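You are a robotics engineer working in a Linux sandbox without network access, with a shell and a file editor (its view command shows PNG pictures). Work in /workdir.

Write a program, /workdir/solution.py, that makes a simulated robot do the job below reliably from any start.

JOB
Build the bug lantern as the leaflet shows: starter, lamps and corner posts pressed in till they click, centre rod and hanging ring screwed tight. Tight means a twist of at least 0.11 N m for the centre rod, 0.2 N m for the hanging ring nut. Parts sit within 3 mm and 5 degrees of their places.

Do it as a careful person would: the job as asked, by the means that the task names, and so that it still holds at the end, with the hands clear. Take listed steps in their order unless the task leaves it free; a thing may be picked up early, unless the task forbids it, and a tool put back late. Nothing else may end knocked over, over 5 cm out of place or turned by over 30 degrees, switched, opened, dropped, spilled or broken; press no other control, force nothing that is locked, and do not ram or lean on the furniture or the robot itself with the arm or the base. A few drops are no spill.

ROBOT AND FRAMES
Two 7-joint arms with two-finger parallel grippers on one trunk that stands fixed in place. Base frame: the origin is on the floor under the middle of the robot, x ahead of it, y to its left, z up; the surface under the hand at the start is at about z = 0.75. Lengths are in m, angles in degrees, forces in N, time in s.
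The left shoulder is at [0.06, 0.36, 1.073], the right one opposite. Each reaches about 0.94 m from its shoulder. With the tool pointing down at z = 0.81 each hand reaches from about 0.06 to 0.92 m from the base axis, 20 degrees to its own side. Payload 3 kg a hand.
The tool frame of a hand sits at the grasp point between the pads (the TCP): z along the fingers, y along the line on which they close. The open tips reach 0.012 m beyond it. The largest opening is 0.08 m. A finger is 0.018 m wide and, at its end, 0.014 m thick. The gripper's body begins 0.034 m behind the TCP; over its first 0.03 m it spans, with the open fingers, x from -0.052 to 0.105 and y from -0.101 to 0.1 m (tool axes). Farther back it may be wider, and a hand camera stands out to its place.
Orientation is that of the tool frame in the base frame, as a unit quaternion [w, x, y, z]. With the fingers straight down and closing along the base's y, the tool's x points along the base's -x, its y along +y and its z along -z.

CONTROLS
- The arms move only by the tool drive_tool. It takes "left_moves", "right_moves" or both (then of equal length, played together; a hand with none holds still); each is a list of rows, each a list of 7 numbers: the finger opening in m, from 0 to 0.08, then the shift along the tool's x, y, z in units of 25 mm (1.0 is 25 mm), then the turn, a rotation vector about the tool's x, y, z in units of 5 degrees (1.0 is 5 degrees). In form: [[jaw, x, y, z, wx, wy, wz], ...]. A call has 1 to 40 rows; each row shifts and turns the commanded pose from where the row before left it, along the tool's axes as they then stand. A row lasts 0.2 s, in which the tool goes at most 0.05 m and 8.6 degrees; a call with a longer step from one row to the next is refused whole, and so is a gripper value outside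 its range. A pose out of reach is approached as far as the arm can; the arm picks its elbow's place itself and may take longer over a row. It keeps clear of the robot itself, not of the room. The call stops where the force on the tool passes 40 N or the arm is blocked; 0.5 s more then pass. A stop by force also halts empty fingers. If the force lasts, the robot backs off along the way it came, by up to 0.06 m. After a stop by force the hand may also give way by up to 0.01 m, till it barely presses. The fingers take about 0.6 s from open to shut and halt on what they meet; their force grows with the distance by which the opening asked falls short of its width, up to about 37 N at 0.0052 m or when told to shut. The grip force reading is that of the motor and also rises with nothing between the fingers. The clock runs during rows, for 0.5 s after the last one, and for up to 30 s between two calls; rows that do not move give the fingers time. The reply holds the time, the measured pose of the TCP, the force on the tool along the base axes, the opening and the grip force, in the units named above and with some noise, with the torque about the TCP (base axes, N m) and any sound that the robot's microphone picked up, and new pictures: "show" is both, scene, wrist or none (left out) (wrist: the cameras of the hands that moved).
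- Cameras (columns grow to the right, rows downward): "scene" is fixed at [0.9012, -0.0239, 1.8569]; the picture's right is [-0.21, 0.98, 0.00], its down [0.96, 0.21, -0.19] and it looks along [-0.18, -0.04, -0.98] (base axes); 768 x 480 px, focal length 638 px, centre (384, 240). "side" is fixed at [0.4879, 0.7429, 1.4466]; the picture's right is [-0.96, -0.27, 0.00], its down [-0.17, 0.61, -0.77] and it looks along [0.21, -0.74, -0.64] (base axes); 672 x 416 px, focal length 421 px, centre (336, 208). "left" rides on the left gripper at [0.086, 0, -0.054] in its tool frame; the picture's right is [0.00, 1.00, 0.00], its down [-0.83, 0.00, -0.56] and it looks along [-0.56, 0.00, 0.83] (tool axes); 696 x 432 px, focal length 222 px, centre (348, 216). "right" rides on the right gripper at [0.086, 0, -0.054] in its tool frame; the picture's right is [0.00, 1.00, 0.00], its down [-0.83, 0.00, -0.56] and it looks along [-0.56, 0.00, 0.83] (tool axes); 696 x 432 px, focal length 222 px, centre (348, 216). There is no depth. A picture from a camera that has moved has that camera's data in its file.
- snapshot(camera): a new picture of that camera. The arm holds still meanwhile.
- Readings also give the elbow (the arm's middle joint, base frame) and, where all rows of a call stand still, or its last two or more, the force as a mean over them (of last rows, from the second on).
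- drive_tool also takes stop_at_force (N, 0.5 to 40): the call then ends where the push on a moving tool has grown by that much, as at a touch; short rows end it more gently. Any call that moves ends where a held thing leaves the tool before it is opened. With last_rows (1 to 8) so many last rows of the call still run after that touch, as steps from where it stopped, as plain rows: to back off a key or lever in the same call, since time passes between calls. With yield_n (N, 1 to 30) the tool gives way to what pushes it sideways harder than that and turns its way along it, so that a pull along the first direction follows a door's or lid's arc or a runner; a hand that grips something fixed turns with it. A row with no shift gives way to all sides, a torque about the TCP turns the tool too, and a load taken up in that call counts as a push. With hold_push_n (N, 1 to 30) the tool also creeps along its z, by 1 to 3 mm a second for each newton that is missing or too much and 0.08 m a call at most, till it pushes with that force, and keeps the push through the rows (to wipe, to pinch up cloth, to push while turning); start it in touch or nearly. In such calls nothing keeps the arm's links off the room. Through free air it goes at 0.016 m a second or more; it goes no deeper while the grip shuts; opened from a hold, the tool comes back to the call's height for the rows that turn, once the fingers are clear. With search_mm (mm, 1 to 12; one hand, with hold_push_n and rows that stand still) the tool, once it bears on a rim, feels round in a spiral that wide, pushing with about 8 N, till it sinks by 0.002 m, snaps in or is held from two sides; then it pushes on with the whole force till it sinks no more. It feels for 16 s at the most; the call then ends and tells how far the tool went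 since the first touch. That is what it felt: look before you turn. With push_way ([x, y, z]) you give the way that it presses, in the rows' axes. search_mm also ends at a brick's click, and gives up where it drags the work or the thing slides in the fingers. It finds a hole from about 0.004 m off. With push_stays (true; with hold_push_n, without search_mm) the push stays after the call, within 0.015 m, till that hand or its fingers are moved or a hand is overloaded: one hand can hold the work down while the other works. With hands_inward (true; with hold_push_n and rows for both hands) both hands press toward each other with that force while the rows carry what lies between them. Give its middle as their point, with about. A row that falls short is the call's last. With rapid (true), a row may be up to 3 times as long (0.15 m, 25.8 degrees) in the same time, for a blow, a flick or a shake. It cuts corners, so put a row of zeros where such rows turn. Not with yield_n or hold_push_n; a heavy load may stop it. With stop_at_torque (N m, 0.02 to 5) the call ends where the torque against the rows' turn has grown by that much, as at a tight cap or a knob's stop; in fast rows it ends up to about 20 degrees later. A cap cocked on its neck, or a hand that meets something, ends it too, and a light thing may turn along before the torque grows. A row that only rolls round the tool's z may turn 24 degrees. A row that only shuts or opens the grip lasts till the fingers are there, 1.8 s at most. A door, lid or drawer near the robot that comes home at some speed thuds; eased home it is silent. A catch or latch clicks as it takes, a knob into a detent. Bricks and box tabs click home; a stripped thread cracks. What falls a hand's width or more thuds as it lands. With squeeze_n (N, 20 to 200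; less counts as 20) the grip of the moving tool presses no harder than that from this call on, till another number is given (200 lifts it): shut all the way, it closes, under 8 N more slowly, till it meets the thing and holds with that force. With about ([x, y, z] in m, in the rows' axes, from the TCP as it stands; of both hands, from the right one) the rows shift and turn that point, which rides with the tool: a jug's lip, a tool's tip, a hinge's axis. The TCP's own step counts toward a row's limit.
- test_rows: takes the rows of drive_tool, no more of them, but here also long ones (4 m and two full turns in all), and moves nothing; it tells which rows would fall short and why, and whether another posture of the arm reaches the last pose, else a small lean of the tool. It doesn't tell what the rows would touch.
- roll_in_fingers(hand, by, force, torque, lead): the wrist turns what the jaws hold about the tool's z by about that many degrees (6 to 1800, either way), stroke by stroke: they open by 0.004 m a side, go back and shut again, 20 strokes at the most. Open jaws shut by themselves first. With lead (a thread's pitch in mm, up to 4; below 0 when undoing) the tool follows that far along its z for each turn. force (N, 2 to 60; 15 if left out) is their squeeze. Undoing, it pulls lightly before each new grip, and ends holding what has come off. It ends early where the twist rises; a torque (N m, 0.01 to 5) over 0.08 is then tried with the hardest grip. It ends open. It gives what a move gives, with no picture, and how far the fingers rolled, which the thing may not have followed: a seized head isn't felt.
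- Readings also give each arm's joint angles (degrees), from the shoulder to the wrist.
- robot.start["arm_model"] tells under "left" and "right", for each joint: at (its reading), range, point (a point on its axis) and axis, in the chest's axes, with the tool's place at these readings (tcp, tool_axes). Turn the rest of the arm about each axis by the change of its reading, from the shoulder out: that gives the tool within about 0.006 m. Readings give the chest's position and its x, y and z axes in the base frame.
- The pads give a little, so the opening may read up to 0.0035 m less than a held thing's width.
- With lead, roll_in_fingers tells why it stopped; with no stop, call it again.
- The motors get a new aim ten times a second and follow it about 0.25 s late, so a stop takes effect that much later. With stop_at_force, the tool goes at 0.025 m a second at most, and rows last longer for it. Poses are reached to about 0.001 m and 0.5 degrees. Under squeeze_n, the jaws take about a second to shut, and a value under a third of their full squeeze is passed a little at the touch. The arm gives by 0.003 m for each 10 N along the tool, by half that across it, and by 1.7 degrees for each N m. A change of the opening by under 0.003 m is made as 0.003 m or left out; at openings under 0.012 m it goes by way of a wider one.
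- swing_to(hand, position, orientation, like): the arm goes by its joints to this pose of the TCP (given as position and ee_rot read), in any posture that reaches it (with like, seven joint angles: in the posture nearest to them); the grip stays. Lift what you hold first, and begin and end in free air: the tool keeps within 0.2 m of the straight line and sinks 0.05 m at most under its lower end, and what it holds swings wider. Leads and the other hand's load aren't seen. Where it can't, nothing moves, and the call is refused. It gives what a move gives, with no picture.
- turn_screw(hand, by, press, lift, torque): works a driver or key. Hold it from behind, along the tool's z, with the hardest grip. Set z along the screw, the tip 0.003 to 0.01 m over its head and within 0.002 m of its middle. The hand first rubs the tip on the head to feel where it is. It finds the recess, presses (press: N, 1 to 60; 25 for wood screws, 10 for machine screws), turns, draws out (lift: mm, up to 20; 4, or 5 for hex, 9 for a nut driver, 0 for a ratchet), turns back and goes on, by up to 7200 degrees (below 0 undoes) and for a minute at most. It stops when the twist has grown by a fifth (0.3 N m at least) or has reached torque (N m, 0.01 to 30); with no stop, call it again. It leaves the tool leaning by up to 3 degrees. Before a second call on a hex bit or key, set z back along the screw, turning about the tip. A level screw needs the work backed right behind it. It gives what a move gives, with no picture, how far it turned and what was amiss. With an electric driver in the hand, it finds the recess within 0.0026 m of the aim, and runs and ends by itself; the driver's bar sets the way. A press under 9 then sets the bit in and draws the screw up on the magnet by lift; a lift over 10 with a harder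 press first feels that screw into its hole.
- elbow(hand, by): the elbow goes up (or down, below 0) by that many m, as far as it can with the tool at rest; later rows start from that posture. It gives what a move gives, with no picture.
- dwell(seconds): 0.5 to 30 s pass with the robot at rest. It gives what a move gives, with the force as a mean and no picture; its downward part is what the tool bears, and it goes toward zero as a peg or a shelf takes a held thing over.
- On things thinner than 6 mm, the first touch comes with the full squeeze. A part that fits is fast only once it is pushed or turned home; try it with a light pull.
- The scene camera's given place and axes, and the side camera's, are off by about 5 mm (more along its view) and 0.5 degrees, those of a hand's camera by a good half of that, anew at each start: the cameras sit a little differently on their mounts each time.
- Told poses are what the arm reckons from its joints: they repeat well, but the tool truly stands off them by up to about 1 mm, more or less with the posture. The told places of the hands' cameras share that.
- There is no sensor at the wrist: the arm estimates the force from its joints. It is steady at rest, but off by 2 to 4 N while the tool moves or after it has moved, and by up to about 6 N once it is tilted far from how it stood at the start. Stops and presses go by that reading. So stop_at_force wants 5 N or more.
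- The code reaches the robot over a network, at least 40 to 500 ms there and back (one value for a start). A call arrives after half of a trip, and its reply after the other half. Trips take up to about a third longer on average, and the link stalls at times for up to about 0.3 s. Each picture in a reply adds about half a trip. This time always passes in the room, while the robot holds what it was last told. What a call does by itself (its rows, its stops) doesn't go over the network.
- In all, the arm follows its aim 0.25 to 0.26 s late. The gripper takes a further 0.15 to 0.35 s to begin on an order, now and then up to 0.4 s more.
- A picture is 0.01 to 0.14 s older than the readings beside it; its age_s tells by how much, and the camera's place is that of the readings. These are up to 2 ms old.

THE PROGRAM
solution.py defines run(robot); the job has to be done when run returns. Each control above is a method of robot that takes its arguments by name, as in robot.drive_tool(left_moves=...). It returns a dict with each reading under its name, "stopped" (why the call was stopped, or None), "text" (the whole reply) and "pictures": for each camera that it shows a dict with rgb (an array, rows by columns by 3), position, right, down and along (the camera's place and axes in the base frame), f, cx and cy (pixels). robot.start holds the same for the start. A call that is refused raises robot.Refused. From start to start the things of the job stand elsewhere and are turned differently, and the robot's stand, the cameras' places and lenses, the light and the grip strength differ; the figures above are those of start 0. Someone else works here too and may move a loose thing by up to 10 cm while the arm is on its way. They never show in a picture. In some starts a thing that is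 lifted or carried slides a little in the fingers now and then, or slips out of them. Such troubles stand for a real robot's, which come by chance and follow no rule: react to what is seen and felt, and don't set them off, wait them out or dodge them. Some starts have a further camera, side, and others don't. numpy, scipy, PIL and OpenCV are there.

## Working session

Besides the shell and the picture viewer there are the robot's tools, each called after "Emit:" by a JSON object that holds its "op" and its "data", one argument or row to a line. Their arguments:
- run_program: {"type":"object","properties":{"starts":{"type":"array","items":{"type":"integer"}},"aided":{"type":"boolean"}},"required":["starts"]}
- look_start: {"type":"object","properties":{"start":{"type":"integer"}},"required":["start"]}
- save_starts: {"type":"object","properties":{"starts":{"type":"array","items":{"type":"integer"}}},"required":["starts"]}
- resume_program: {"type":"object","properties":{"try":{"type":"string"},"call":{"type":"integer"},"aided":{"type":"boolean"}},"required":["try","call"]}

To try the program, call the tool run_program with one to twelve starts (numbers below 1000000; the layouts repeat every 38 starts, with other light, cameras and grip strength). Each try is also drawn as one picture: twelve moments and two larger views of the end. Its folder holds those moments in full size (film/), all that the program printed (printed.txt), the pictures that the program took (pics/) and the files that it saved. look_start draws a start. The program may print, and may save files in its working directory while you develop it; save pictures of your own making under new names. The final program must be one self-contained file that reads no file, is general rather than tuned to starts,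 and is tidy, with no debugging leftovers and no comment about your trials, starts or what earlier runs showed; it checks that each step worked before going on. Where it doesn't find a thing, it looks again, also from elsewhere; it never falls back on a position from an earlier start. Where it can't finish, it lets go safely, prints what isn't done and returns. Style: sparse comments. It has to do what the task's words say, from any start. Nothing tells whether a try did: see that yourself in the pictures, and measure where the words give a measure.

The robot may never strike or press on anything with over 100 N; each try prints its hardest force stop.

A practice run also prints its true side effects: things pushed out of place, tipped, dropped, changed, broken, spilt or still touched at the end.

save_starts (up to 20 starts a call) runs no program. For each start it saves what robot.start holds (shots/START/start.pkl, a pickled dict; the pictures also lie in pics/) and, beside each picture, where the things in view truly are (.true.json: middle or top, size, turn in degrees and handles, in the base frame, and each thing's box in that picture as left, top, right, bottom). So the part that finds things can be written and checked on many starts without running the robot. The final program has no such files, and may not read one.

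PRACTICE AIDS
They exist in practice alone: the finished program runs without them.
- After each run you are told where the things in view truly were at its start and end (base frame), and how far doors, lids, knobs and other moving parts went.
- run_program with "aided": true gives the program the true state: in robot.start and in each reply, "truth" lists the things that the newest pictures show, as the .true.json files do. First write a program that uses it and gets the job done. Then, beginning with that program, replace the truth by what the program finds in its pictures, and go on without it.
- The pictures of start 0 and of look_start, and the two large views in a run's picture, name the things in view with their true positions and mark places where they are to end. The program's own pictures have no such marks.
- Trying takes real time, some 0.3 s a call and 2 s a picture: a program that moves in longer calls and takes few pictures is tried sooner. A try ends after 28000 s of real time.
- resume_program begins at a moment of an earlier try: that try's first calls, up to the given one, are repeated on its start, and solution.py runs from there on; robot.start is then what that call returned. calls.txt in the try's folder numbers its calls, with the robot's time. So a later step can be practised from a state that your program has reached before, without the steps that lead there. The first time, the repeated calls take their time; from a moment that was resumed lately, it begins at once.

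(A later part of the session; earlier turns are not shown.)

```bash
cd /workdir; cat src/e_plan.py
```

```text
# ---------------------------------------------------------------- planning

FIRST_TURN, STROKE = 60.0, 180.0
THREAD, HOVER = 6.0, 55.0


@dataclass(eq=False)
class Thing:
    """Its place is in the frame of its holder (a hand or another thing) if it has one; None while it is lost."""
    kind: Kind
    place: np.ndarray = None
    holder: object = None
    done: bool = False

    @property
    def pose(self):
        return self.place if self.holder is None else self.holder.pose @ self.place

    @property
    def known(self):
        return self.place is not None and (not isinstance(self.holder, Thing) or self.holder.known)

    def put(self, pose, holder=None):
        self.holder, self.place = holder, pose if holder is None else inv(holder.pose) @ pose


@dataclass(eq=False)
class Grip:
    """tool is the tool's pose in the part's frame; skew is how far the closing jaws will turn the part."""
    tool: np.ndarray
    spot: Spot
    cost: float
    skew: float = 0.0

    @property
    def opening(self):
        skew = np.radians(abs(self.skew))
        return min(80.0, self.spot.width / np.cos(skew) + 18 * np.tan(skew) + 12)

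    @property
    def release(self):
        return self.spot.width + 6


@dataclass(eq=False)
class Placing:
    """seat is the part's pose in the holder's frame; the hand lets go when the part is `early` mm above it."""
    holder: Thing
    seat: np.ndarray
    early: float
    cost: float


@functools.cache
def hand_volume(gap):
    """The boxes of the fingers and those of the rest of the hand."""
    fingers = np.array(FINGER_BOXES) + [0, 0, gap / 2, gap / 2, 0, 0]
    return np.vstack([fingers, fingers[:, [0, 1, 3, 2, 4, 5]] * [1, 1, -1, -1, 1, 1]]), np.array(HAND_BOXES) + [-2, 2] * 3


def room(points, tool, gap, most=12.0):
    """How far the hand at this pose stays from the points, up to `most`."""
    local = tool[:3, :3].T.astype(np.float32) @ points.T - (tool[:3, 3] @ tool[:3, :3]).astype(np.float32)[:, None]
    local = local[:, (local[2] < 11 + most) & (abs(local[0]) < 116 + most) & (abs(local[1]) < 106 + most)]
    fingers, body = hand_volume(round(gap))
    for boxes, p in ((fingers, local[:, abs(local[0]) < 10 + most]), (body, local[:, local[2] < most - 32])):
        x, y, z = (np.maximum(boxes[:, 2 * k, None] - p[k], p[k] - boxes[:, 2 * k + 1, None]) for k in range(3))
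        most = np.maximum(np.maximum(x, y), z).min(initial=most)
    return float(most)


def headroom(tool, gap):
    """The heights of the fingers and of the rest of the hand above the table."""
    return [(boxes.reshape(-1, 3, 2) * tool[2, :3, None]).min(2).sum(1).min() + tool[2, 3] - TABLE for boxes in hand_volume(round(gap))]


def skin_of(bodies):
    return np.vstack([apply(T, shape.skin) for shape, T in bodies] or [np.zeros(3)]).astype(np.float32)


def pointing(target, way, lean):
    """A pose at the target whose camera and wrist lie toward the horizontal direction `way`."""
    return shift(target) @ turn(Z, np.degrees(np.arctan2(way[1], way[0]))) @ turn(Y, lean) @ turn(X, 180)


def all_grips(kind, pose=UP):
    level = np.cross(Z, pose[:3, 2]) @ pose[:3, :3]
    levelled = turn(Z, np.degrees(np.arctan2(level[1], level[0])) if np.linalg.norm(level) > 0.3 else 0)
    leans = [turn(Y, lean) @ turn(X, 180) for lean in range(-180, 180, 15)]
    return [Grip(shift(spot.x, 0, spot.z) @ (levelled if spot.spins is ROUND else UP) @ spin @ lean, spot, spot.cost)
            for spot in kind.spots for spin in spot.spins for lean in leans]


def standing(kind, grip):
    """How the part has to be tilted for the hand to stand it up with this grip; None if that cannot be done."""
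    for tilt in (0, kind.rights):
        pose = turn(unit(np.cross(Z, grip.tool[:3, 2])), tilt)
        tool = above(pose, TABLE - apply(pose, kind.shape.skin)[:, 2].min()) @ grip.tool
        fingers, body = headroom(tool, grip.release)
        if tool[2, 2] < -0.55 and fingers > 2 and body > 8:
            return pose
    return None


class Planner:
    def __init__(self, hands, things):
        self.hands, self.things, self.failed = hands, things, []
        self.base, self.rack, self.tray, self.leaflet, *self.parts = things

    def other(self, hand):
        return self.hands[hand is self.hands[0]]

    def bodies(self, *without):
        return [(t.kind.shape, t.pose) for t in self.things if t.known and t not in without and t.holder not in without]

    def has_failed(self, hand, pose):
        """Whether the hand has come to grief at this pose, or over it."""
        return any(h is hand and np.linalg.norm((T - pose)[:2, 3]) + apart(T, pose)[1] < 8 and -5 < (T - pose)[2, 3] < 130
                   for h, T in self.failed)

    def strain(self, hand, tools, gaps, points, stroke=0.0, lean=64.0):
        """How awkward each pose is for the hand, coming down from above; infinite where it cannot be done."""
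        leans = angle_between(tools[:, :3, 2], -Z)
        costs, upright = np.full(len(tools), np.inf), np.flatnonzero(leans < lean)
        if not len(upright):
            return costs
        keys = np.c_[tools[upright].reshape(-1, 16), gaps[upright]].round(2) + 0.0
        _, first, back = np.unique(keys, axis=0, return_index=True, return_inverse=True)
        poses, gaps = tools[upright[first]], gaps[upright[first]]
        joints, miss = hand.arm.solve(poses)
        end, balls = joints[:, 6] - hand.side * stroke, hand.arm.knuckles(joints)
        links = np.minimum(cKDTree(points).query(balls, distance_upper_bound=LINK + 30)[0], balls[..., 2] - TABLE).min(1) - LINK
        margin = np.minimum(joints - hand.arm.low, hand.arm.high - joints)
        found = np.maximum(0, [15, 15, 15, 22, 15, 15, 15] - margin).sum(1) / 7 + abs(joints[:, 6] - hand.joints[6]) / 500
        found += np.maximum(0, -hand.side * poses[:, 1, 3] - 120) / 20
        found[(miss > 1) | (links < 0) | (end < hand.arm.low[6]) | (end > hand.arm.high[6])] = np.inf
        near = points[np.linalg.norm(points[:, :2] - poses[:, :2, 3].mean(0), axis=1) < 330]
        for i in np.flatnonzero(found < np.inf):
            fingers, body = headroom(poses[i], gaps[i])
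            free = 0.0 if fingers < 1 or self.has_failed(hand, poses[i]) else min(body, 12.0)
            for height in (0, 14, 40):
                free = room(near, above(poses[i], height), gaps[i], free) if free > 0.5 else free
            found[i] += 6 / (free + 0.5) + 12 / (links[i] + 4) if free > 0.5 else np.inf
        costs[upright] = found[back.ravel()] + leans[upright] / 30 + np.maximum(0, leans[upright] - 50) / 5
        return costs

    @staticmethod
    def floor(part, pose):
        return apply(pose, part.kind.shape.skin)[:, 2].min() - TABLE

    def reaches(self, part):
        """The grips on a resting part that come from above with level jaws and keep off its support."""
        pose, floor, grips = part.pose, self.floor(part, part.pose), []
        for grip in all_grips(part.kind, pose):
            tool = pose @ grip.tool
            if tool[2, 2] < -0.45 and abs(tool[2, 1]) < 0.14:
                finger = headroom(tool, grip.opening)[0]
                lift = max(0, floor + 2.2 - finger)
                grips += [Grip(inv(pose) @ above(tool, lift + extra), grip.spot, grip.cost + extra / 3)
                          for extra in (0, 4)[:1 + (finger < floor + 8)] if lift + extra < 14]
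        return grips

    def askew(self, part):
        """Grips that are turned against the part, for one that lies too far off for a square grip."""
        pose, grips = part.pose, []
        square = [grip for grip in self.reaches(part) if grip.spot.amid and abs(pose[2, 2]) < 0.2]
        for grip, skew, lean in itertools.product(square, (-48, -40, -30, -18, 18, 30, 40, 48), (-7, 0, 7)):
            tool = pose @ grip.tool @ turn(Y, lean)
            grips.append(Grip(inv(pose) @ spun(tool, tool[:3, 3], Z, skew), grip.spot, grip.cost + 60 + (skew / 20) ** 2, skew))
        return grips

    def ranked(self, hand, grips, part, stroke=0.0):
        """Those of the grips that the hand can take on the part, easiest first."""
        costs = self.strain(hand, part.pose @ np.reshape([g.tool for g in grips], (-1, 4, 4)),
                            np.array([g.opening for g in grips]), skin_of(self.bodies()), stroke)
        return sorted((replace(g, cost=g.cost + c) for g, c in zip(grips, costs) if c < np.inf), key=lambda g: g.cost)

    def picks(self, hand, part):
        return self.ranked(hand, self.reaches(part), part)

    def placings(self, hand, part, grips, holder, seats=None):
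        """For each grip, the easiest way to set the part into a free seat of the base or the rack, or None."""
        kind, taken = part.kind, [t.place[:3, 3] for t in self.things if t.holder is holder]
        seats = seats or [seat @ S for seat in (kind.seats if holder is self.base else RACK_SLOTS.get(kind.name, ()))
                          for S in kind.turns if all(np.linalg.norm(seat[:3, 3] - p) > 12 for p in taken)]
        ways = list(itertools.product(seats, (0, 4, 7) if kind.shape is GRID else (0,)))
        if not ways or not grips:
            return [None] * len(grips)
        gaps, points = np.repeat([g.release for g in grips], len(ways)), skin_of(self.bodies(part))
        poses, tools = np.array([above(holder.pose @ seat, early) for seat, early in ways]), np.array([g.tool for g in grips])
        costs = np.max([self.strain(hand, (poses @ turn(Z, -angle) @ tools[:, None]).reshape(-1, 4, 4), gaps, points, lean=kind.lean)
                        for angle in (0, FIRST_TURN)[:1 + (kind.fastening == 'screw')]], 0).reshape(len(grips), -1)
        far_first = [-0.01, 0.04 * hand.side * (kind.shape is LAMP), 0]
        costs += [3 + early / 7 + holder.pose[:3, :3] @ seat[:3, 3] @ far_first for seat, early in ways]
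        costs[[bool(g.skew) or (kind.fastening == 'press' and np.hypot(*g.tool[:2, 3]) > 7) for g in grips]] = np.inf
        return [Placing(holder, *ways[row.argmin()], row.min()) if row.min() < np.inf else None for row in costs]

    def prospects(self, hand, part, grips):
        """The grips, costed by what follows: a seat, standing the part up or just turning it round."""
        leans = [angle_between((part.pose @ g.tool)[:3, 2], -Z) for g in grips]
        return [replace(g, cost=g.cost + (p.cost if p else 50 + lean / 5 if standing(part.kind, g) is None else 25))
                for g, p, lean in zip(grips, self.placings(hand, part, grips, self.base), leans) if p or part.holder is None]

    def choose_pick(self, parts):
        """The part, hand and grip that lead to a seat most easily."""
        pairs = list(itertools.product(parts, self.hands))
        ways = [(part, hand, g) for part, hand in pairs for g in self.prospects(hand, part, self.picks(hand, part))]
        if all(g.cost > 50 for _, _, g in ways):
            ways += [(part, hand, g) for part, hand in pairs for g in self.ranked(hand, self.askew(part), part)]
        if not ways:
            self.failed.clear()
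            raise Setback(f'there is no way to take the {parts[0].kind.name}')
        return min(ways, key=lambda way: way[2].cost)

    def grounded(self, thing, pose, within=5.0, tilt=8.0):
        """The pose set down flat on the table or in the tray beneath it, if it is nearly so."""
        shape = thing.kind.shape
        middle = apply(pose, shape.middle)
        up = max((pose[:3, :3] @ rest[2, :3] for rest in thing.kind.rests), key=lambda up: up[2])
        if angle_between(up, Z) < tilt:
            pose = spun(pose, middle, unit(np.cross(up, Z)), angle_between(up, Z))
        in_tray = thing in self.parts and any((abs(apply(inv(t.pose), middle)[:2]) < [124, 164]).all()
                                              for t in (self.rack, self.tray) if t.known)
        drop = apply(pose, shape.skin)[:, 2].min() - TABLE - 4 * in_tray
        return above(pose, -drop * (drop < within))

    def free_places(self, hand, rest, points):
        """Poses like the given one, in every yaw, in which the held part would lie clear of everything."""
        part, shape, tree = hand.part, hand.part.kind.shape, cKDTree(points[points[:, 2] > TABLE + 6, :2])
        (x, right, _), left = self.tray.pose[:3, 3], self.rack.pose[1, 3]
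        sites = np.array(list(itertools.product(x + np.arange(-100, 200, 12), np.arange(right - 144, left + 145, 12), [TABLE])))
        far = np.maximum(np.linalg.norm((sites - hand.arm.points[0])[:, :2], axis=1) - 700, 0)
        for yaw in range(0, 360, 20):
            lying = turn(Z, yaw) @ shift(-apply(rest, shape.middle)) @ rest
            free = tree.query(sites[:, None, :2] + apply(lying, shape.skin[::len(shape.skin) // 40])[:, :2])[0].min(1)
            merit = np.where((free > 9) & (far < 150), np.minimum(free, 45) - far / 5 + 6 * RNG.random(len(sites)), -np.inf)
            for _ in range(3):
                if merit.max() > -np.inf:
                    site = sites[merit.argmax()]
                    merit[np.linalg.norm(sites - site, axis=1) < 45] = -np.inf
                    T = self.grounded(part, shift(site) @ lying, 100)
                    yield above(T, max(0, self.floor(part, T) + 2 - headroom(T @ hand.grip.tool, hand.grip.release)[0]))

    def laying(self, hand):
        """The pose in which to set the held part down so that it is easiest to go on from there."""
        part, points = hand.part, skin_of(self.bodies(hand.part))
        held, best = part.place, (np.inf, None)
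        for rest in (hand.source, standing(part.kind, hand.grip)):
            if rest is None:
                continue
            poses, onward = list(self.free_places(hand, rest, points)), {}
            costs = self.strain(hand, np.reshape(poses, (-1, 4, 4)) @ hand.grip.tool, np.full(len(poses), hand.grip.release), points)
            for i in np.flatnonzero(costs < np.inf):
                part.put(self.grounded(part, poses[i], 100, 30))
                onward = onward or {h: self.prospects(h, part, self.reaches(part)) for h in self.hands}
                after = [g.cost for h in self.hands for g in self.ranked(h, onward[h], part)]
                best = min(best, (costs[i] / 2 + min(after, default=100) + RNG.random(), poses[i]), key=lambda way: way[0])
        part.place, part.holder = held, hand
        return best[1]

    def wrench(self, part):
        """The hand and grip for turning a started part from above."""
        spot = part.kind.spots[0]
        grips = [Grip(shift(0, 0, spot.z) @ spin @ turn(X, 180), spot, 0.0) for spin in spot.spins]
        ways = [(hand, g) for hand in self.hands for g in self.ranked(hand, grips, part, STROKE)]
        if not ways:
            self.failed.clear()
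            raise Setback(f'there is no way to turn the {part.kind.name}')
        return min(ways, key=lambda way: way[1].cost + apart(way[0].pose, part.pose)[0] / 200)

    def arm_room(self, hand, poses, joints, stance=None):
        """How far the hand and its arm stay from the other one, as that stands or at the given pose and joint angles."""
        other = self.other(hand)
        pose, angles = stance or (other.pose, other.joints)
        load = [(other.part.kind.shape, other.part.pose)] if other.part else []
        points = skin_of([(BODY, pose)] + finger_bodies(pose, other.gap) + load)[::4]
        mine, theirs = hand.arm.knuckles(joints).reshape(-1, 3), other.arm.knuckles(angles[None])[0]
        hand_to_arm = min(room(theirs.astype(np.float32), T, 80, 100 + LINK) for T in poses) - LINK
        arm_to_arm = np.linalg.norm(mine[:, None] - theirs, axis=2).min() - 2 * LINK
        if hand.part:
            carried = skin_of([(hand.part.kind.shape, T @ hand.part.place) for T in poses])[::5]
            hand_to_arm = min(hand_to_arm, room(carried, pose, 80, 100))
        return min(hand_to_arm, arm_to_arm, cKDTree(points).query(mine)[0].min() - LINK,
                   *[room(points, T, 80, 100) for T in poses])

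    def route(self, hand, goal, berth=35.0):
        """Poses that lead up, across and down to the goal, clear of everything; None if there are none."""
        points = skin_of(self.bodies(*[h.part for h in self.hands if h.part]))
        tree, load = cKDTree(points), apply(hand.part.place, hand.part.kind.shape.skin[::3]) if hand.part else np.zeros((1, 3))
        for level in max(hand.pose[2, 3], goal[2, 3]) + np.arange(0, 260, 25):
            a, b = (above(T, level - T[2, 3]) for T in (hand.pose, goal))
            first, last = hand.arm.solve(a[None], hand.joints), hand.arm.solve(b[None])
            steps = np.linspace(0, 1, 60)[:, None]
            joints = first[0] + steps * (last[0] - first[0])
            poses = hand.arm.forward(joints)[0]
            ends = [untwist(inv(P) @ T) * (miss < 8) for P, T, miss in ((poses[0], a, first[1]), (poses[-1], b, last[1]))]
            poses = np.array([P @ twist(ends[0] + s * (ends[1] - ends[0])) for P, s in zip(poses, steps)])
            length = np.r_[0, np.cumsum([max(np.divide(apart(*pair), (44, 8))) for pair in zip(poses, poses[1:])])]
            keep = np.searchsorted(length, np.linspace(0, length[-1], int(1.25 * length[-1]) + 2) - 1e-9)
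            poses, joints = poses[keep], joints[keep]
            if (tree.query(np.vstack([apply(T, load) for T in poses]), distance_upper_bound=30)[0].min() > 22
                    and tree.query(hand.arm.knuckles(joints), distance_upper_bound=LINK + 30)[0].min() > LINK + 15
                    and all(room(points, T, 80, 20) >= 20 for T in poses)):
                joints = np.vstack([joints, hand.arm.solve(goal[None], joints[-1])[0]])
                return [*poses, goal] if self.arm_room(hand, [*poses[1:], goal], joints[1:]) > berth else None
        return None
```

```bash
cd /workdir; head -c 29000 src/f_job.py
```

```text
# ---------------------------------------------------------------- the job

STEPS = {'centre rod': 1, 'starter': 1, 'lamp': 2, 'wire grid': 2, 'corner post': 4, 'guard panel': 4, 'roof': 1,
         'hanging ring': 1}
AREA, TRAY_AREA, LEAFLET_AREA = (560, 1000, -600, 640), (620, 860, -500, 600), (880, 1150, -300, 400)
LOOKOUTS = ((650, 280), (800, 330), (730, 90))

# How far a part may have slid in the fingers, along and round the tool's axes: hardly, a little, a lot.
SLIDES = ([1.2, 0.4, 1.2, 0.6, 1.2, 0.6], [4, 0.7, 6, 1, 7, 1], [6, 2, 8, 6, 14, 8])


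def around(pose):
    x, y = pose[:2, 3]
    return x - 150, x + 150, y - 150, y + 150


class Job(Planner):
    def __init__(self, robot):
        names = ['base', 'rack', 'tray', 'leaflet'] + [name for name, count in STEPS.items() for _ in range(count)]
        super().__init__([Hand(robot, 'left'), Hand(robot, 'right')], [Thing(KINDS[name]) for name in names])
        self.robot, self.wholes, self.shaken, self.middle = robot, {}, False, 0.0
        for name, slots in {**RACK_SLOTS, 'centre rod': [ROD_SLOT]}.items():
            for part, slot in zip(self.all(name), slots):
                part.holder, part.place = self.rack if name in RACK_SLOTS else self.tray, slot

    def all(self, name):
        return [part for part in self.parts if part.kind.name == name]

    # ------------------------------------------------------------ seeing

    def whole(self, thing):
        """The thing's kind, with whatever stands in it as part of its shape."""
        contents = [(part.kind.shape, part.place) for part in self.parts if part.holder is thing]
        key = [place.tobytes() for _, place in contents]
        if contents and self.wholes.get(thing, (None,))[0] != key:
            self.wholes[thing] = key, replace(thing.kind, shape=joined([(thing.kind.shape, UP)] + contents))
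        return self.wholes[thing][1] if contents else thing.kind

    def look(self, hand):
        view = hand.look()
        view.blockers += self.other(hand).bodies()
        log_view(self, hand, view)  # dev
        return view

    def refit(self, thing, views):
        """Corrects the pose of a resting thing from the pictures. Returns how well it shows there."""
        pose, credit = track(self.whole(thing), thing.pose, views, self.bodies(thing))
        log_fit(self, thing, pose, credit)  # dev
        if credit > CREDIT:
            thing.put(pose)
        return credit

    def showing(self, part, views):
        """How well a part shows in its seat or slot."""
        credit = max(settle(part.kind, part.pose, [view], self.bodies(part), 1.2, 1.2, 0.8)[1] for view in views)
        note('  showing', part.kind.name, '%.2f' % credit, versus(part.kind, part.pose))  # dev
        return credit

    def seek(self, thing, views, region=AREA, least=CREDIT, tries=3):
        """Searches the pictures for a thing that shows better than `least`. Returns whether it was found."""
        kind, others = self.whole(thing), self.bodies(thing)
        rivals = [self.rack, self.tray] if thing in (self.rack, self.tray) else self.all(kind.name)
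        taken, best = [t.pose for t in rivals if t is not thing and t.known], (None, least)
        for _ in range(tries):
            pose, credit = search(kind, views, region, others, taken)
            if pose is not None and thing is self.base:
                pose, credit = max((settle(kind, pose @ S, views, others, 1) for S in HALVES), key=lambda f: f[1])
            log_fit(self, thing, pose, credit, 'seek')  # dev
            best = (pose, credit) if credit > best[1] else best
            if best[1] > GOOD + 0.05:
                break
        if best[0] is not None:
            thing.put(self.grounded(thing, best[0]))
            self.refit(thing, views)
        return best[0] is not None

    def look_from(self, hand, x, y, height=240, way=-X):
        shoulder = hand.arm.points[0][:2]
        reach = np.array([x, y]) - shoulder
        hand.jaw = hand.jaw if hand.part else 80
        self.travel(hand, pointing([*(shoulder + reach * min(1, 725 / np.linalg.norm(reach))), TABLE + height], way, 0))
        return self.look(hand)

    def look_round(self, offset=0.0):
        views = []
        for hand in self.hands:
            if not hand.part:
                views += [self.look_from(hand, x + offset, self.middle + hand.side * (y + offset)) for x, y in LOOKOUTS]
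                self.park(hand)
        return views

    def survey(self):
        first = [View(self.robot.start['pictures'][hand.name], hand.camera, hand.gap) for hand in self.hands]
        for view in first:
            calibrate([view])
        if self.seek(self.base, first, tries=1):
            self.middle = self.base.pose[1, 3]
        views = self.look_round() + first
        if not self.seek(self.base, views):
            self.require(self.base)
        for hand in self.hands:
            calibrate([view for view in views if view.source is hand.camera], self.base.pose)
        self.refit(self.base, views)
        log_mounts(self)  # dev
        roof, = self.all('roof')
        self.seek(roof, views)
        for thing in (self.rack, self.tray):
            if not self.seek(thing, views, TRAY_AREA):
                self.require(thing)
        self.middle = (self.rack.pose[1, 3] + self.tray.pose[1, 3]) / 2
        self.seek(self.leaflet, views, LEAFLET_AREA)
        loose = [roof] + self.all('lamp') + self.all('starter') + self.all('hanging ring')
        for part in [part for part in loose if not self.seek(part, views)]:
            self.find(part)

    def tune(self, hand):
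        """Calibrates the hand's camera on the base, seen from all round."""
        x, y = self.base.pose[:2, 3]
        views = [self.look_from(hand, x, y, height, way) for way, height in ((-X, 190), (Y, 120), (X, 190), (-Y, 120))
                 if hand.arm.solve(pointing([x, y, TABLE + height], way, 0)[None])[1][0] < 1]
        self.confirm(self.base, views[-1:])
        calibrate(views, self.base.pose)
        log_mounts(self)  # dev
        self.park(hand)

    def find(self, thing, least=CREDIT):
        """Looks for a thing round its last place, and then all over the table. Returns whether it was found."""
        if thing.known:
            x, y = thing.pose[:2, 3]
            hand = min(self.hands, key=lambda h: (bool(h.part), h.side * (self.middle - y)))
            views = [self.look_from(hand, x + dx, y + dy) for dx, dy in ((-40, -70), (30, 70))]
            if self.seek(thing, views, around(thing.pose), max(least, GOOD - 0.1)):
                return True
        return any(self.seek(thing, self.look_round(offset), AREA, least) for offset in (-30, 30))

    def require(self, thing):
        if not self.find(thing):
            thing.place = None if thing in self.parts else thing.place
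            raise Setback(f'the {thing.kind.name} is nowhere to be seen')

    def look_again(self, part):
        """Finds a part afresh. One that stood in a slot or seat is taken to be there unless it shows elsewhere."""
        self.require(part.holder or part)
        if part.holder:
            x, y = part.pose[:2, 3]
            if self.showing(part, [self.look_from(self.hands[int(y < self.middle)], x, y, 270)]) < GOOD:
                self.find(part, GOOD)

    def confirm(self, thing, views):
        """Makes sure that a thing is still where it was seen, and finds it if it is not."""
        outer = thing.holder or thing
        before, credit = outer.pose, self.refit(outer, views)
        if credit < GOOD or (thing is not outer and self.showing(thing, views) < GOOD):
            if not self.seek(outer, views, around(before), max(CREDIT, credit + 0.05), 1) and credit < CREDIT:
                self.require(outer)
                raise Setback(f'the {outer.kind.name} was not where it had been')
        if not alike(outer.kind, before, outer.pose, 15, 15):
            raise Setback(f'the {outer.kind.name} had moved')

    def sight(self, hand, views):
        """Measures how the part lies in the fingers."""
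        part, best = hand.part, (0.15, hand.part.pose, 0)
        shape, others = part.kind.shape, self.bodies(part)
        for k, sigma in enumerate(SLIDES):
            if k < 2 or best[0] < 0.45 or hand.grip.skew:
                pose, quality, _ = fit(shape, hand.pose @ hand.taken, views, others, sigma, hand.pose)
                log_sight(self, hand, k, pose, quality)  # dev
                best = max(best, (quality - 0.05 * k, pose, k), key=lambda f: f[0])
        part.put(best[1], hand)
        hand.taken = part.place if best[2] else hand.taken
        hand.grip = replace(hand.grip, tool=inv(part.place))

    def register(self, view, thing):
        """Corrects the view's own pose so that it shows the thing where the other hand's camera saw it."""
        seen, credit = settle(self.whole(thing), thing.pose, [view], self.bodies(thing), 1.5, 0.5)
        note('  watcher', untwist(inv(thing.pose) @ seen), round(credit, 2))  # dev
        if credit > CREDIT:
            view.tool = thing.pose @ inv(seen) @ view.tool

    def measure(self, hand, watcher, holder):
        """Measures the held part and its future holder against each other."""
        own, *side = (self.look(h) for h in (hand, watcher) if h)
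        if hand.part.kind.shape is ROOF:  # it hides the lantern from its own hand's camera
            self.sight(hand, [own])
            for view in side:
                self.register(view, hand.part)
                self.confirm(holder, [view])
        else:
            self.confirm(holder, [own])
            for view in side:
                self.register(view, holder)
            self.sight(hand, [own] + side)

    # ------------------------------------------------------------ moving

    def travel(self, hand, goal):
        path = self.route(hand, goal)
        if path is None:
            self.park(self.other(hand))
            path = self.route(hand, goal)
        if path is None:
            self.failed.append((hand, goal))
            raise Setback(f'the {hand.name} hand has no free way')
        hand.move(*path, still=2)
        if apart(hand.pose, goal)[0] > 6:
            hand.swing(goal)

    def park(self, hand):
        path = self.route(hand, pointing([500, self.middle / 2 + hand.side * 500, TABLE + 290], -X, 0), 0.0)
        if path:
            hand.move(*path)

    def watcher(self, worker, goals):
        """Brings the other hand's camera to where it sees the lantern from the side. Returns that hand, or None."""
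        hand, centre = self.other(worker), self.base.pose[:3, 3]
        ways = [apply(turn(Z, -hand.side * angle), -X) for angle in (60, 85, 35, 110)]
        stands = [pointing(centre + r * way + 200 * Z, way, 30) for r in (230, 290) for way in ways]
        work, sightline = worker.arm.solve(np.array(goals), worker.joints)[0], unit(goals[0][:2, 0])

        def drawback(stand):
            offset = (stand[:3, 3] - centre)[:2]
            return abs(unit(offset) @ sightline) + np.linalg.norm(offset) / 200 + 0.3 * (apart(stand, hand.pose)[0] > 25)

        for stand in sorted(stands, key=drawback):
            joints, miss = hand.arm.solve(stand[None])
            if miss[0] < 1 and self.arm_room(worker, goals, work, (stand, joints[0])) > 35:
                if apart(stand, hand.pose)[0] < 25:
                    return hand
                path = self.route(hand, stand)
                if path:
                    hand.jaw = 80
                    hand.move(*path, still=2)
                    return hand
        self.park(hand)
        return None

    # ------------------------------------------------------------ taking

    def approach(self, hand, part, grip):
        log_pick(self, hand, part, grip)  # dev
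        over = above(part.pose @ grip.tool, HOVER)
        hand.jaw = 80 if room(skin_of(self.bodies()), over, 80) > 8 else grip.opening
        self.travel(hand, over)
        self.confirm(part, [self.look(hand)])

    def seize(self, hand, part, grip):
        goal, name = part.pose @ grip.tool, part.kind.name
        if not self.ranked(hand, [grip], part):
            raise Setback(f'the {name} lies otherwise than it seemed to')
        self.failed.append((hand, goal))
        if hand.falls_short([above(goal, 45), goal]):
            raise Setback(f'the {name} is out of reach')
        hand.open(grip.opening)
        hand.move(above(goal, 45))
        if hand.lower(goal, 0, 2.5, 8) < 2.5:
            hand.open(0)
        if hand.jaw or not max(1.2, grip.spot.width - 4) < hand.gap < grip.spot.width + 4 + abs(grip.skew) / 2:
            note('bad grip', hand.jaw, hand.gap)  # dev
            hand.open(grip.opening)
            hand.lift(HOVER)
            self.look_again(part)
            raise Setback(f'the jaws missed the {name}')
        self.failed.pop()
        error = twist(untwist(inv(hand.pose) @ goal) * [1, 0, 1, 0, 1, 0])
        hand.source, hand.taken = part.pose, error @ inv(spun(goal, goal[:3, 3], Z, -grip.skew)) @ part.pose
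        hand.part, hand.grip = part, replace(grip, tool=inv(hand.taken))
        part.place, part.holder = hand.taken, hand

    def let_go(self, hand, holder=None):
        hand.part.put(hand.part.pose, holder)
        hand.part = None
        hand.open(hand.grip.release)

    def lay_down(self, hand):
        """Moves the held part to a resting place from which it is easier to take."""
        part = hand.part
        hand.lift(30)
        self.sight(hand, [self.look(hand)])
        pose = self.laying(hand)
        if pose is None:
            raise Setback(f'there is no place to lay the {part.kind.name}')
        goal = pose @ hand.grip.tool
        note('LAY', part.kind.name, brief(pose))  # dev
        self.travel(hand, above(goal, 25))
        self.sight(hand, [self.look(hand)])
        goal = pose @ hand.grip.tool
        hand.move(above(goal, 12))
        hand.lower(goal, 0, 3)
        self.let_go(hand)
        part.put(self.grounded(part, pose, 100, 30))
        hand.open(hand.grip.opening)
        hand.lift(60)

    # ------------------------------------------------------------ fitting

    def line_up(self, hand, watcher, placing):
        """Brings the held part just over its seat. Returns the tool's pose for letting go."""
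        part = hand.part
        for _ in range(3):
            self.measure(hand, watcher, placing.holder)
            goal = above(placing.holder.pose @ placing.seat, placing.early) @ inv(part.place)
            if not self.placings(hand, part, [hand.grip], placing.holder, [placing.seat])[0]:
                raise Setback(f'the {part.kind.name} has shifted in the fingers')
            sideways, angle = np.linalg.norm((goal - hand.pose)[:2, 3]), apart(goal, hand.pose)[1]
            note('  line up', (goal - hand.pose)[:3, 3], round(angle, 1))  # dev
            over = above(goal, part.kind.depth + 8 - placing.early)
            hand.move(over, still=2)
            if max(apart(over, hand.pose)) > 3:
                self.failed.append((hand, goal))
                raise Setback(f'the seat of the {part.kind.name} is out of reach')
            if sideways < 2.5 and angle < 2:
                break
        return goal

    @staticmethod
    def enter(hand, goal, placing, fastening):
        """Lowers the held part into its seat and makes it fast there. Returns whether that worked."""
        part, clicks, idle = hand.part, hand.clicks, hand.force
        beyond, slack = 0 if placing.early else 3, 5 if fastening == 'press' else min(2.7, 0.55 * part.kind.depth)
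        short = hand.lower(goal, beyond, slack)
        note('  lowered', round(short, 1))  # dev
        if short > slack and hand.clicks == clicks:
            hand.feel()
            short = hand.lower(above(hand.pose, (goal - hand.pose)[2, 3]), beyond, slack)
            note('  felt', round(short, 1), (hand.pose - goal)[:2, 3])  # dev
        if short > slack:
            return False
        if fastening == 'press':
            hand.press(clicks, idle)
            note('  pressed', hand.clicks - clicks)  # dev
            return hand.clicks > clicks or hand.tug()
        if fastening == 'screw':
            hand.move(*[spun(above(hand.pose, -1), part.pose[:3, 3], Z, -a) for a in np.linspace(0, FIRST_TURN, 13)])
            hand.tug()  # dev
        return True

    def insert(self, hand, placing):
        part, kind, holder = hand.part, hand.part.kind, placing.holder
        fastening = kind.fastening if holder is self.base else 'loose'
        end = placing.seat @ turn(Z, -FIRST_TURN * (fastening == 'screw'))
        goals = [holder.pose @ seat @ inv(part.place) for seat in (placing.seat, end)]
        log_placing(self, hand, placing)  # dev
        self.travel(hand, above(goals[0], kind.depth + 20))
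        watcher = self.watcher(hand, goals) if holder is self.base else None
        for attempt in range(3):
            goal = self.line_up(hand, watcher, placing)
            goal = dev_offset(hand, goal, attempt)  # dev
            if self.enter(hand, goal, placing, fastening):
                break
            hand.lift(max(8, (goal - hand.pose)[2, 3] + kind.depth + 8))
        else:
            self.failed.append((hand, goal))
            raise Setback(f'the {kind.name} does not go in')
        self.let_go(hand, holder)
        part.place = end
        hand.lift(45)
        if self.showing(part, [self.look(h) for h in (hand, watcher) if h]) < CREDIT:
            self.look_again(part)
        part.done = part.holder is self.base and fastening != 'screw'
        note('DONE' if part.holder is self.base else 'BACK', kind.name)  # dev

    def tighten(self, part):
        """Screws a started part down, stroke by stroke."""
        seat, (hand, grip) = part.place, self.wrench(part)
        self.approach(hand, part, grip)
        first = self.base.pose
        hand.roll(STROKE)
        self.confirm(part, [self.look(hand)])
        hand.roll(-STROKE)
        note('  two sides', (first - self.base.pose)[:3, 3])  # dev
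        self.base.put(shift((first - self.base.pose)[:3, 3] / 2) @ self.base.pose)
        self.seize(hand, part, grip)
        start = hand.pose
        try:
            for stroke in range(14):
                if stroke:
                    hand.open(16 if part.kind.shape is ROD else 44)
                    hand.roll(-STROKE)
                    hand.move(above(start, -min(stroke / 2, THREAD)))
                    hand.open(0)
                if hand.roll(STROKE, **({} if part.kind.shape is ROD else {'stop_at_torque': 0.3})):
                    break
            screw_trial(self, hand, part, stroke)  # dev
        finally:
            self.let_go(hand, self.base)
            part.place = shift(0, 0, part.kind.seats[0][2, 3] - THREAD) @ turn(Z, yaw_of(part.place))
            hand.lift(45)
        hub_trial(self, hand, part)  # dev
        part.done = True

    def draw_in_base(self):
        """Slides the base to the near end of the gap between the trays, where both hands reach all of it."""
        middle = (self.rack.pose[:3, 3] + self.tray.pose[:3, 3]) / 2
        pose = self.base.pose
        goal = shift(middle[0] - 55, middle[1], pose[2, 3]) @ turn(Z, 90 * round(yaw_of(pose) / 90))
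        if np.linalg.norm((goal - pose)[:2, 3]) < 20:
            return
        ways = [(hand, g) for hand in self.hands for g in self.picks(hand, self.base)]
        hand, grip = min(ways, key=lambda way: way[1].cost)
        self.approach(hand, self.base, grip)
        self.seize(hand, self.base, grip)
        end = goal @ inv(self.base.place)
        try:
            hand.move(shift((hand.pose - end)[0, 3], 0, 0) @ end, end, stride=12)
        finally:
            self.let_go(hand)
            self.base.put(self.grounded(self.base, self.base.pose))
            hand.lift(60)
        self.confirm(self.base, [self.look(hand)])

    def put_away(self, hand, holders):
        for holder in holders:
            placing, = self.placings(hand, hand.part, [hand.grip], holder)
            if placing:
                return self.insert(hand, placing)
        self.lay_down(hand)

    def advance(self, name):
        """Takes the next step toward fitting the parts of this name."""
        parts = [part for part in self.all(name) if not part.done]
        for hand in self.hands:
            if hand.part:
                return self.put_away(hand, [self.base, self.rack])
        if parts[0].holder is self.base:
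            return self.tighten(parts[0])
        if not any(part.known for part in parts):
            self.require(parts[0])
        part, hand, grip = self.choose_pick([part for part in parts if part.known])
        self.approach(hand, part, grip)
        self.seize(hand, part, grip)

    def take_stock(self):
        """After a setback: looks for what has left the fingers."""
        for hand in self.hands:
            hand.drive([], 2)
            part = hand.part
            if part and hand.gap < 1.2:
                part.put(part.pose)
                hand.part = None
                hand.open(30)
                self.require(part)

    def persist(self, step, done=lambda: True, setbacks=8):
        for _ in range(24):
            try:
                if self.shaken:
                    self.take_stock()
                    self.shaken = False
                step()
                if done():
                    return
            except (Setback, self.robot.Refused) as setback:
                note(f'SETBACK: {setback}')  # dev
                self.shaken, setbacks = True, setbacks - 1
                if not setbacks:
                    raise
        raise Setback('a step does not come to an end')

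    def build(self):
        self.persist(self.survey, setbacks=2)
        self.persist(self.draw_in_base)
        for hand in self.hands:
            self.persist(lambda: self.tune(hand))
        for name, count in STEPS.items():
            for left in reversed(range(count)):
                self.persist(lambda: self.advance(name), lambda: sum(not part.done for part in self.all(name)) <= left)

    def withdraw(self):
        for hand in self.hands:
            with contextlib.suppress(Setback, self.robot.Refused):
                if hand.part:
                    self.put_away(hand, [self.rack])
            with contextlib.suppress(Setback, self.robot.Refused):
                if hand.part:
                    hand.lower(above(hand.pose, TABLE + 15 - hand.pose[2, 3]), 0, 3)
                    self.let_go(hand)
                self.park(hand)


def run(robot):
    job = Job(robot)
    try:
        job.build()
    except (Setback, robot.Refused) as setback:
        undone = [part.kind.name for part in job.parts if not part.done]
        print(f'Stopped: {setback}. Not fitted: {", ".join(undone)}.')
    job.withdraw()
```

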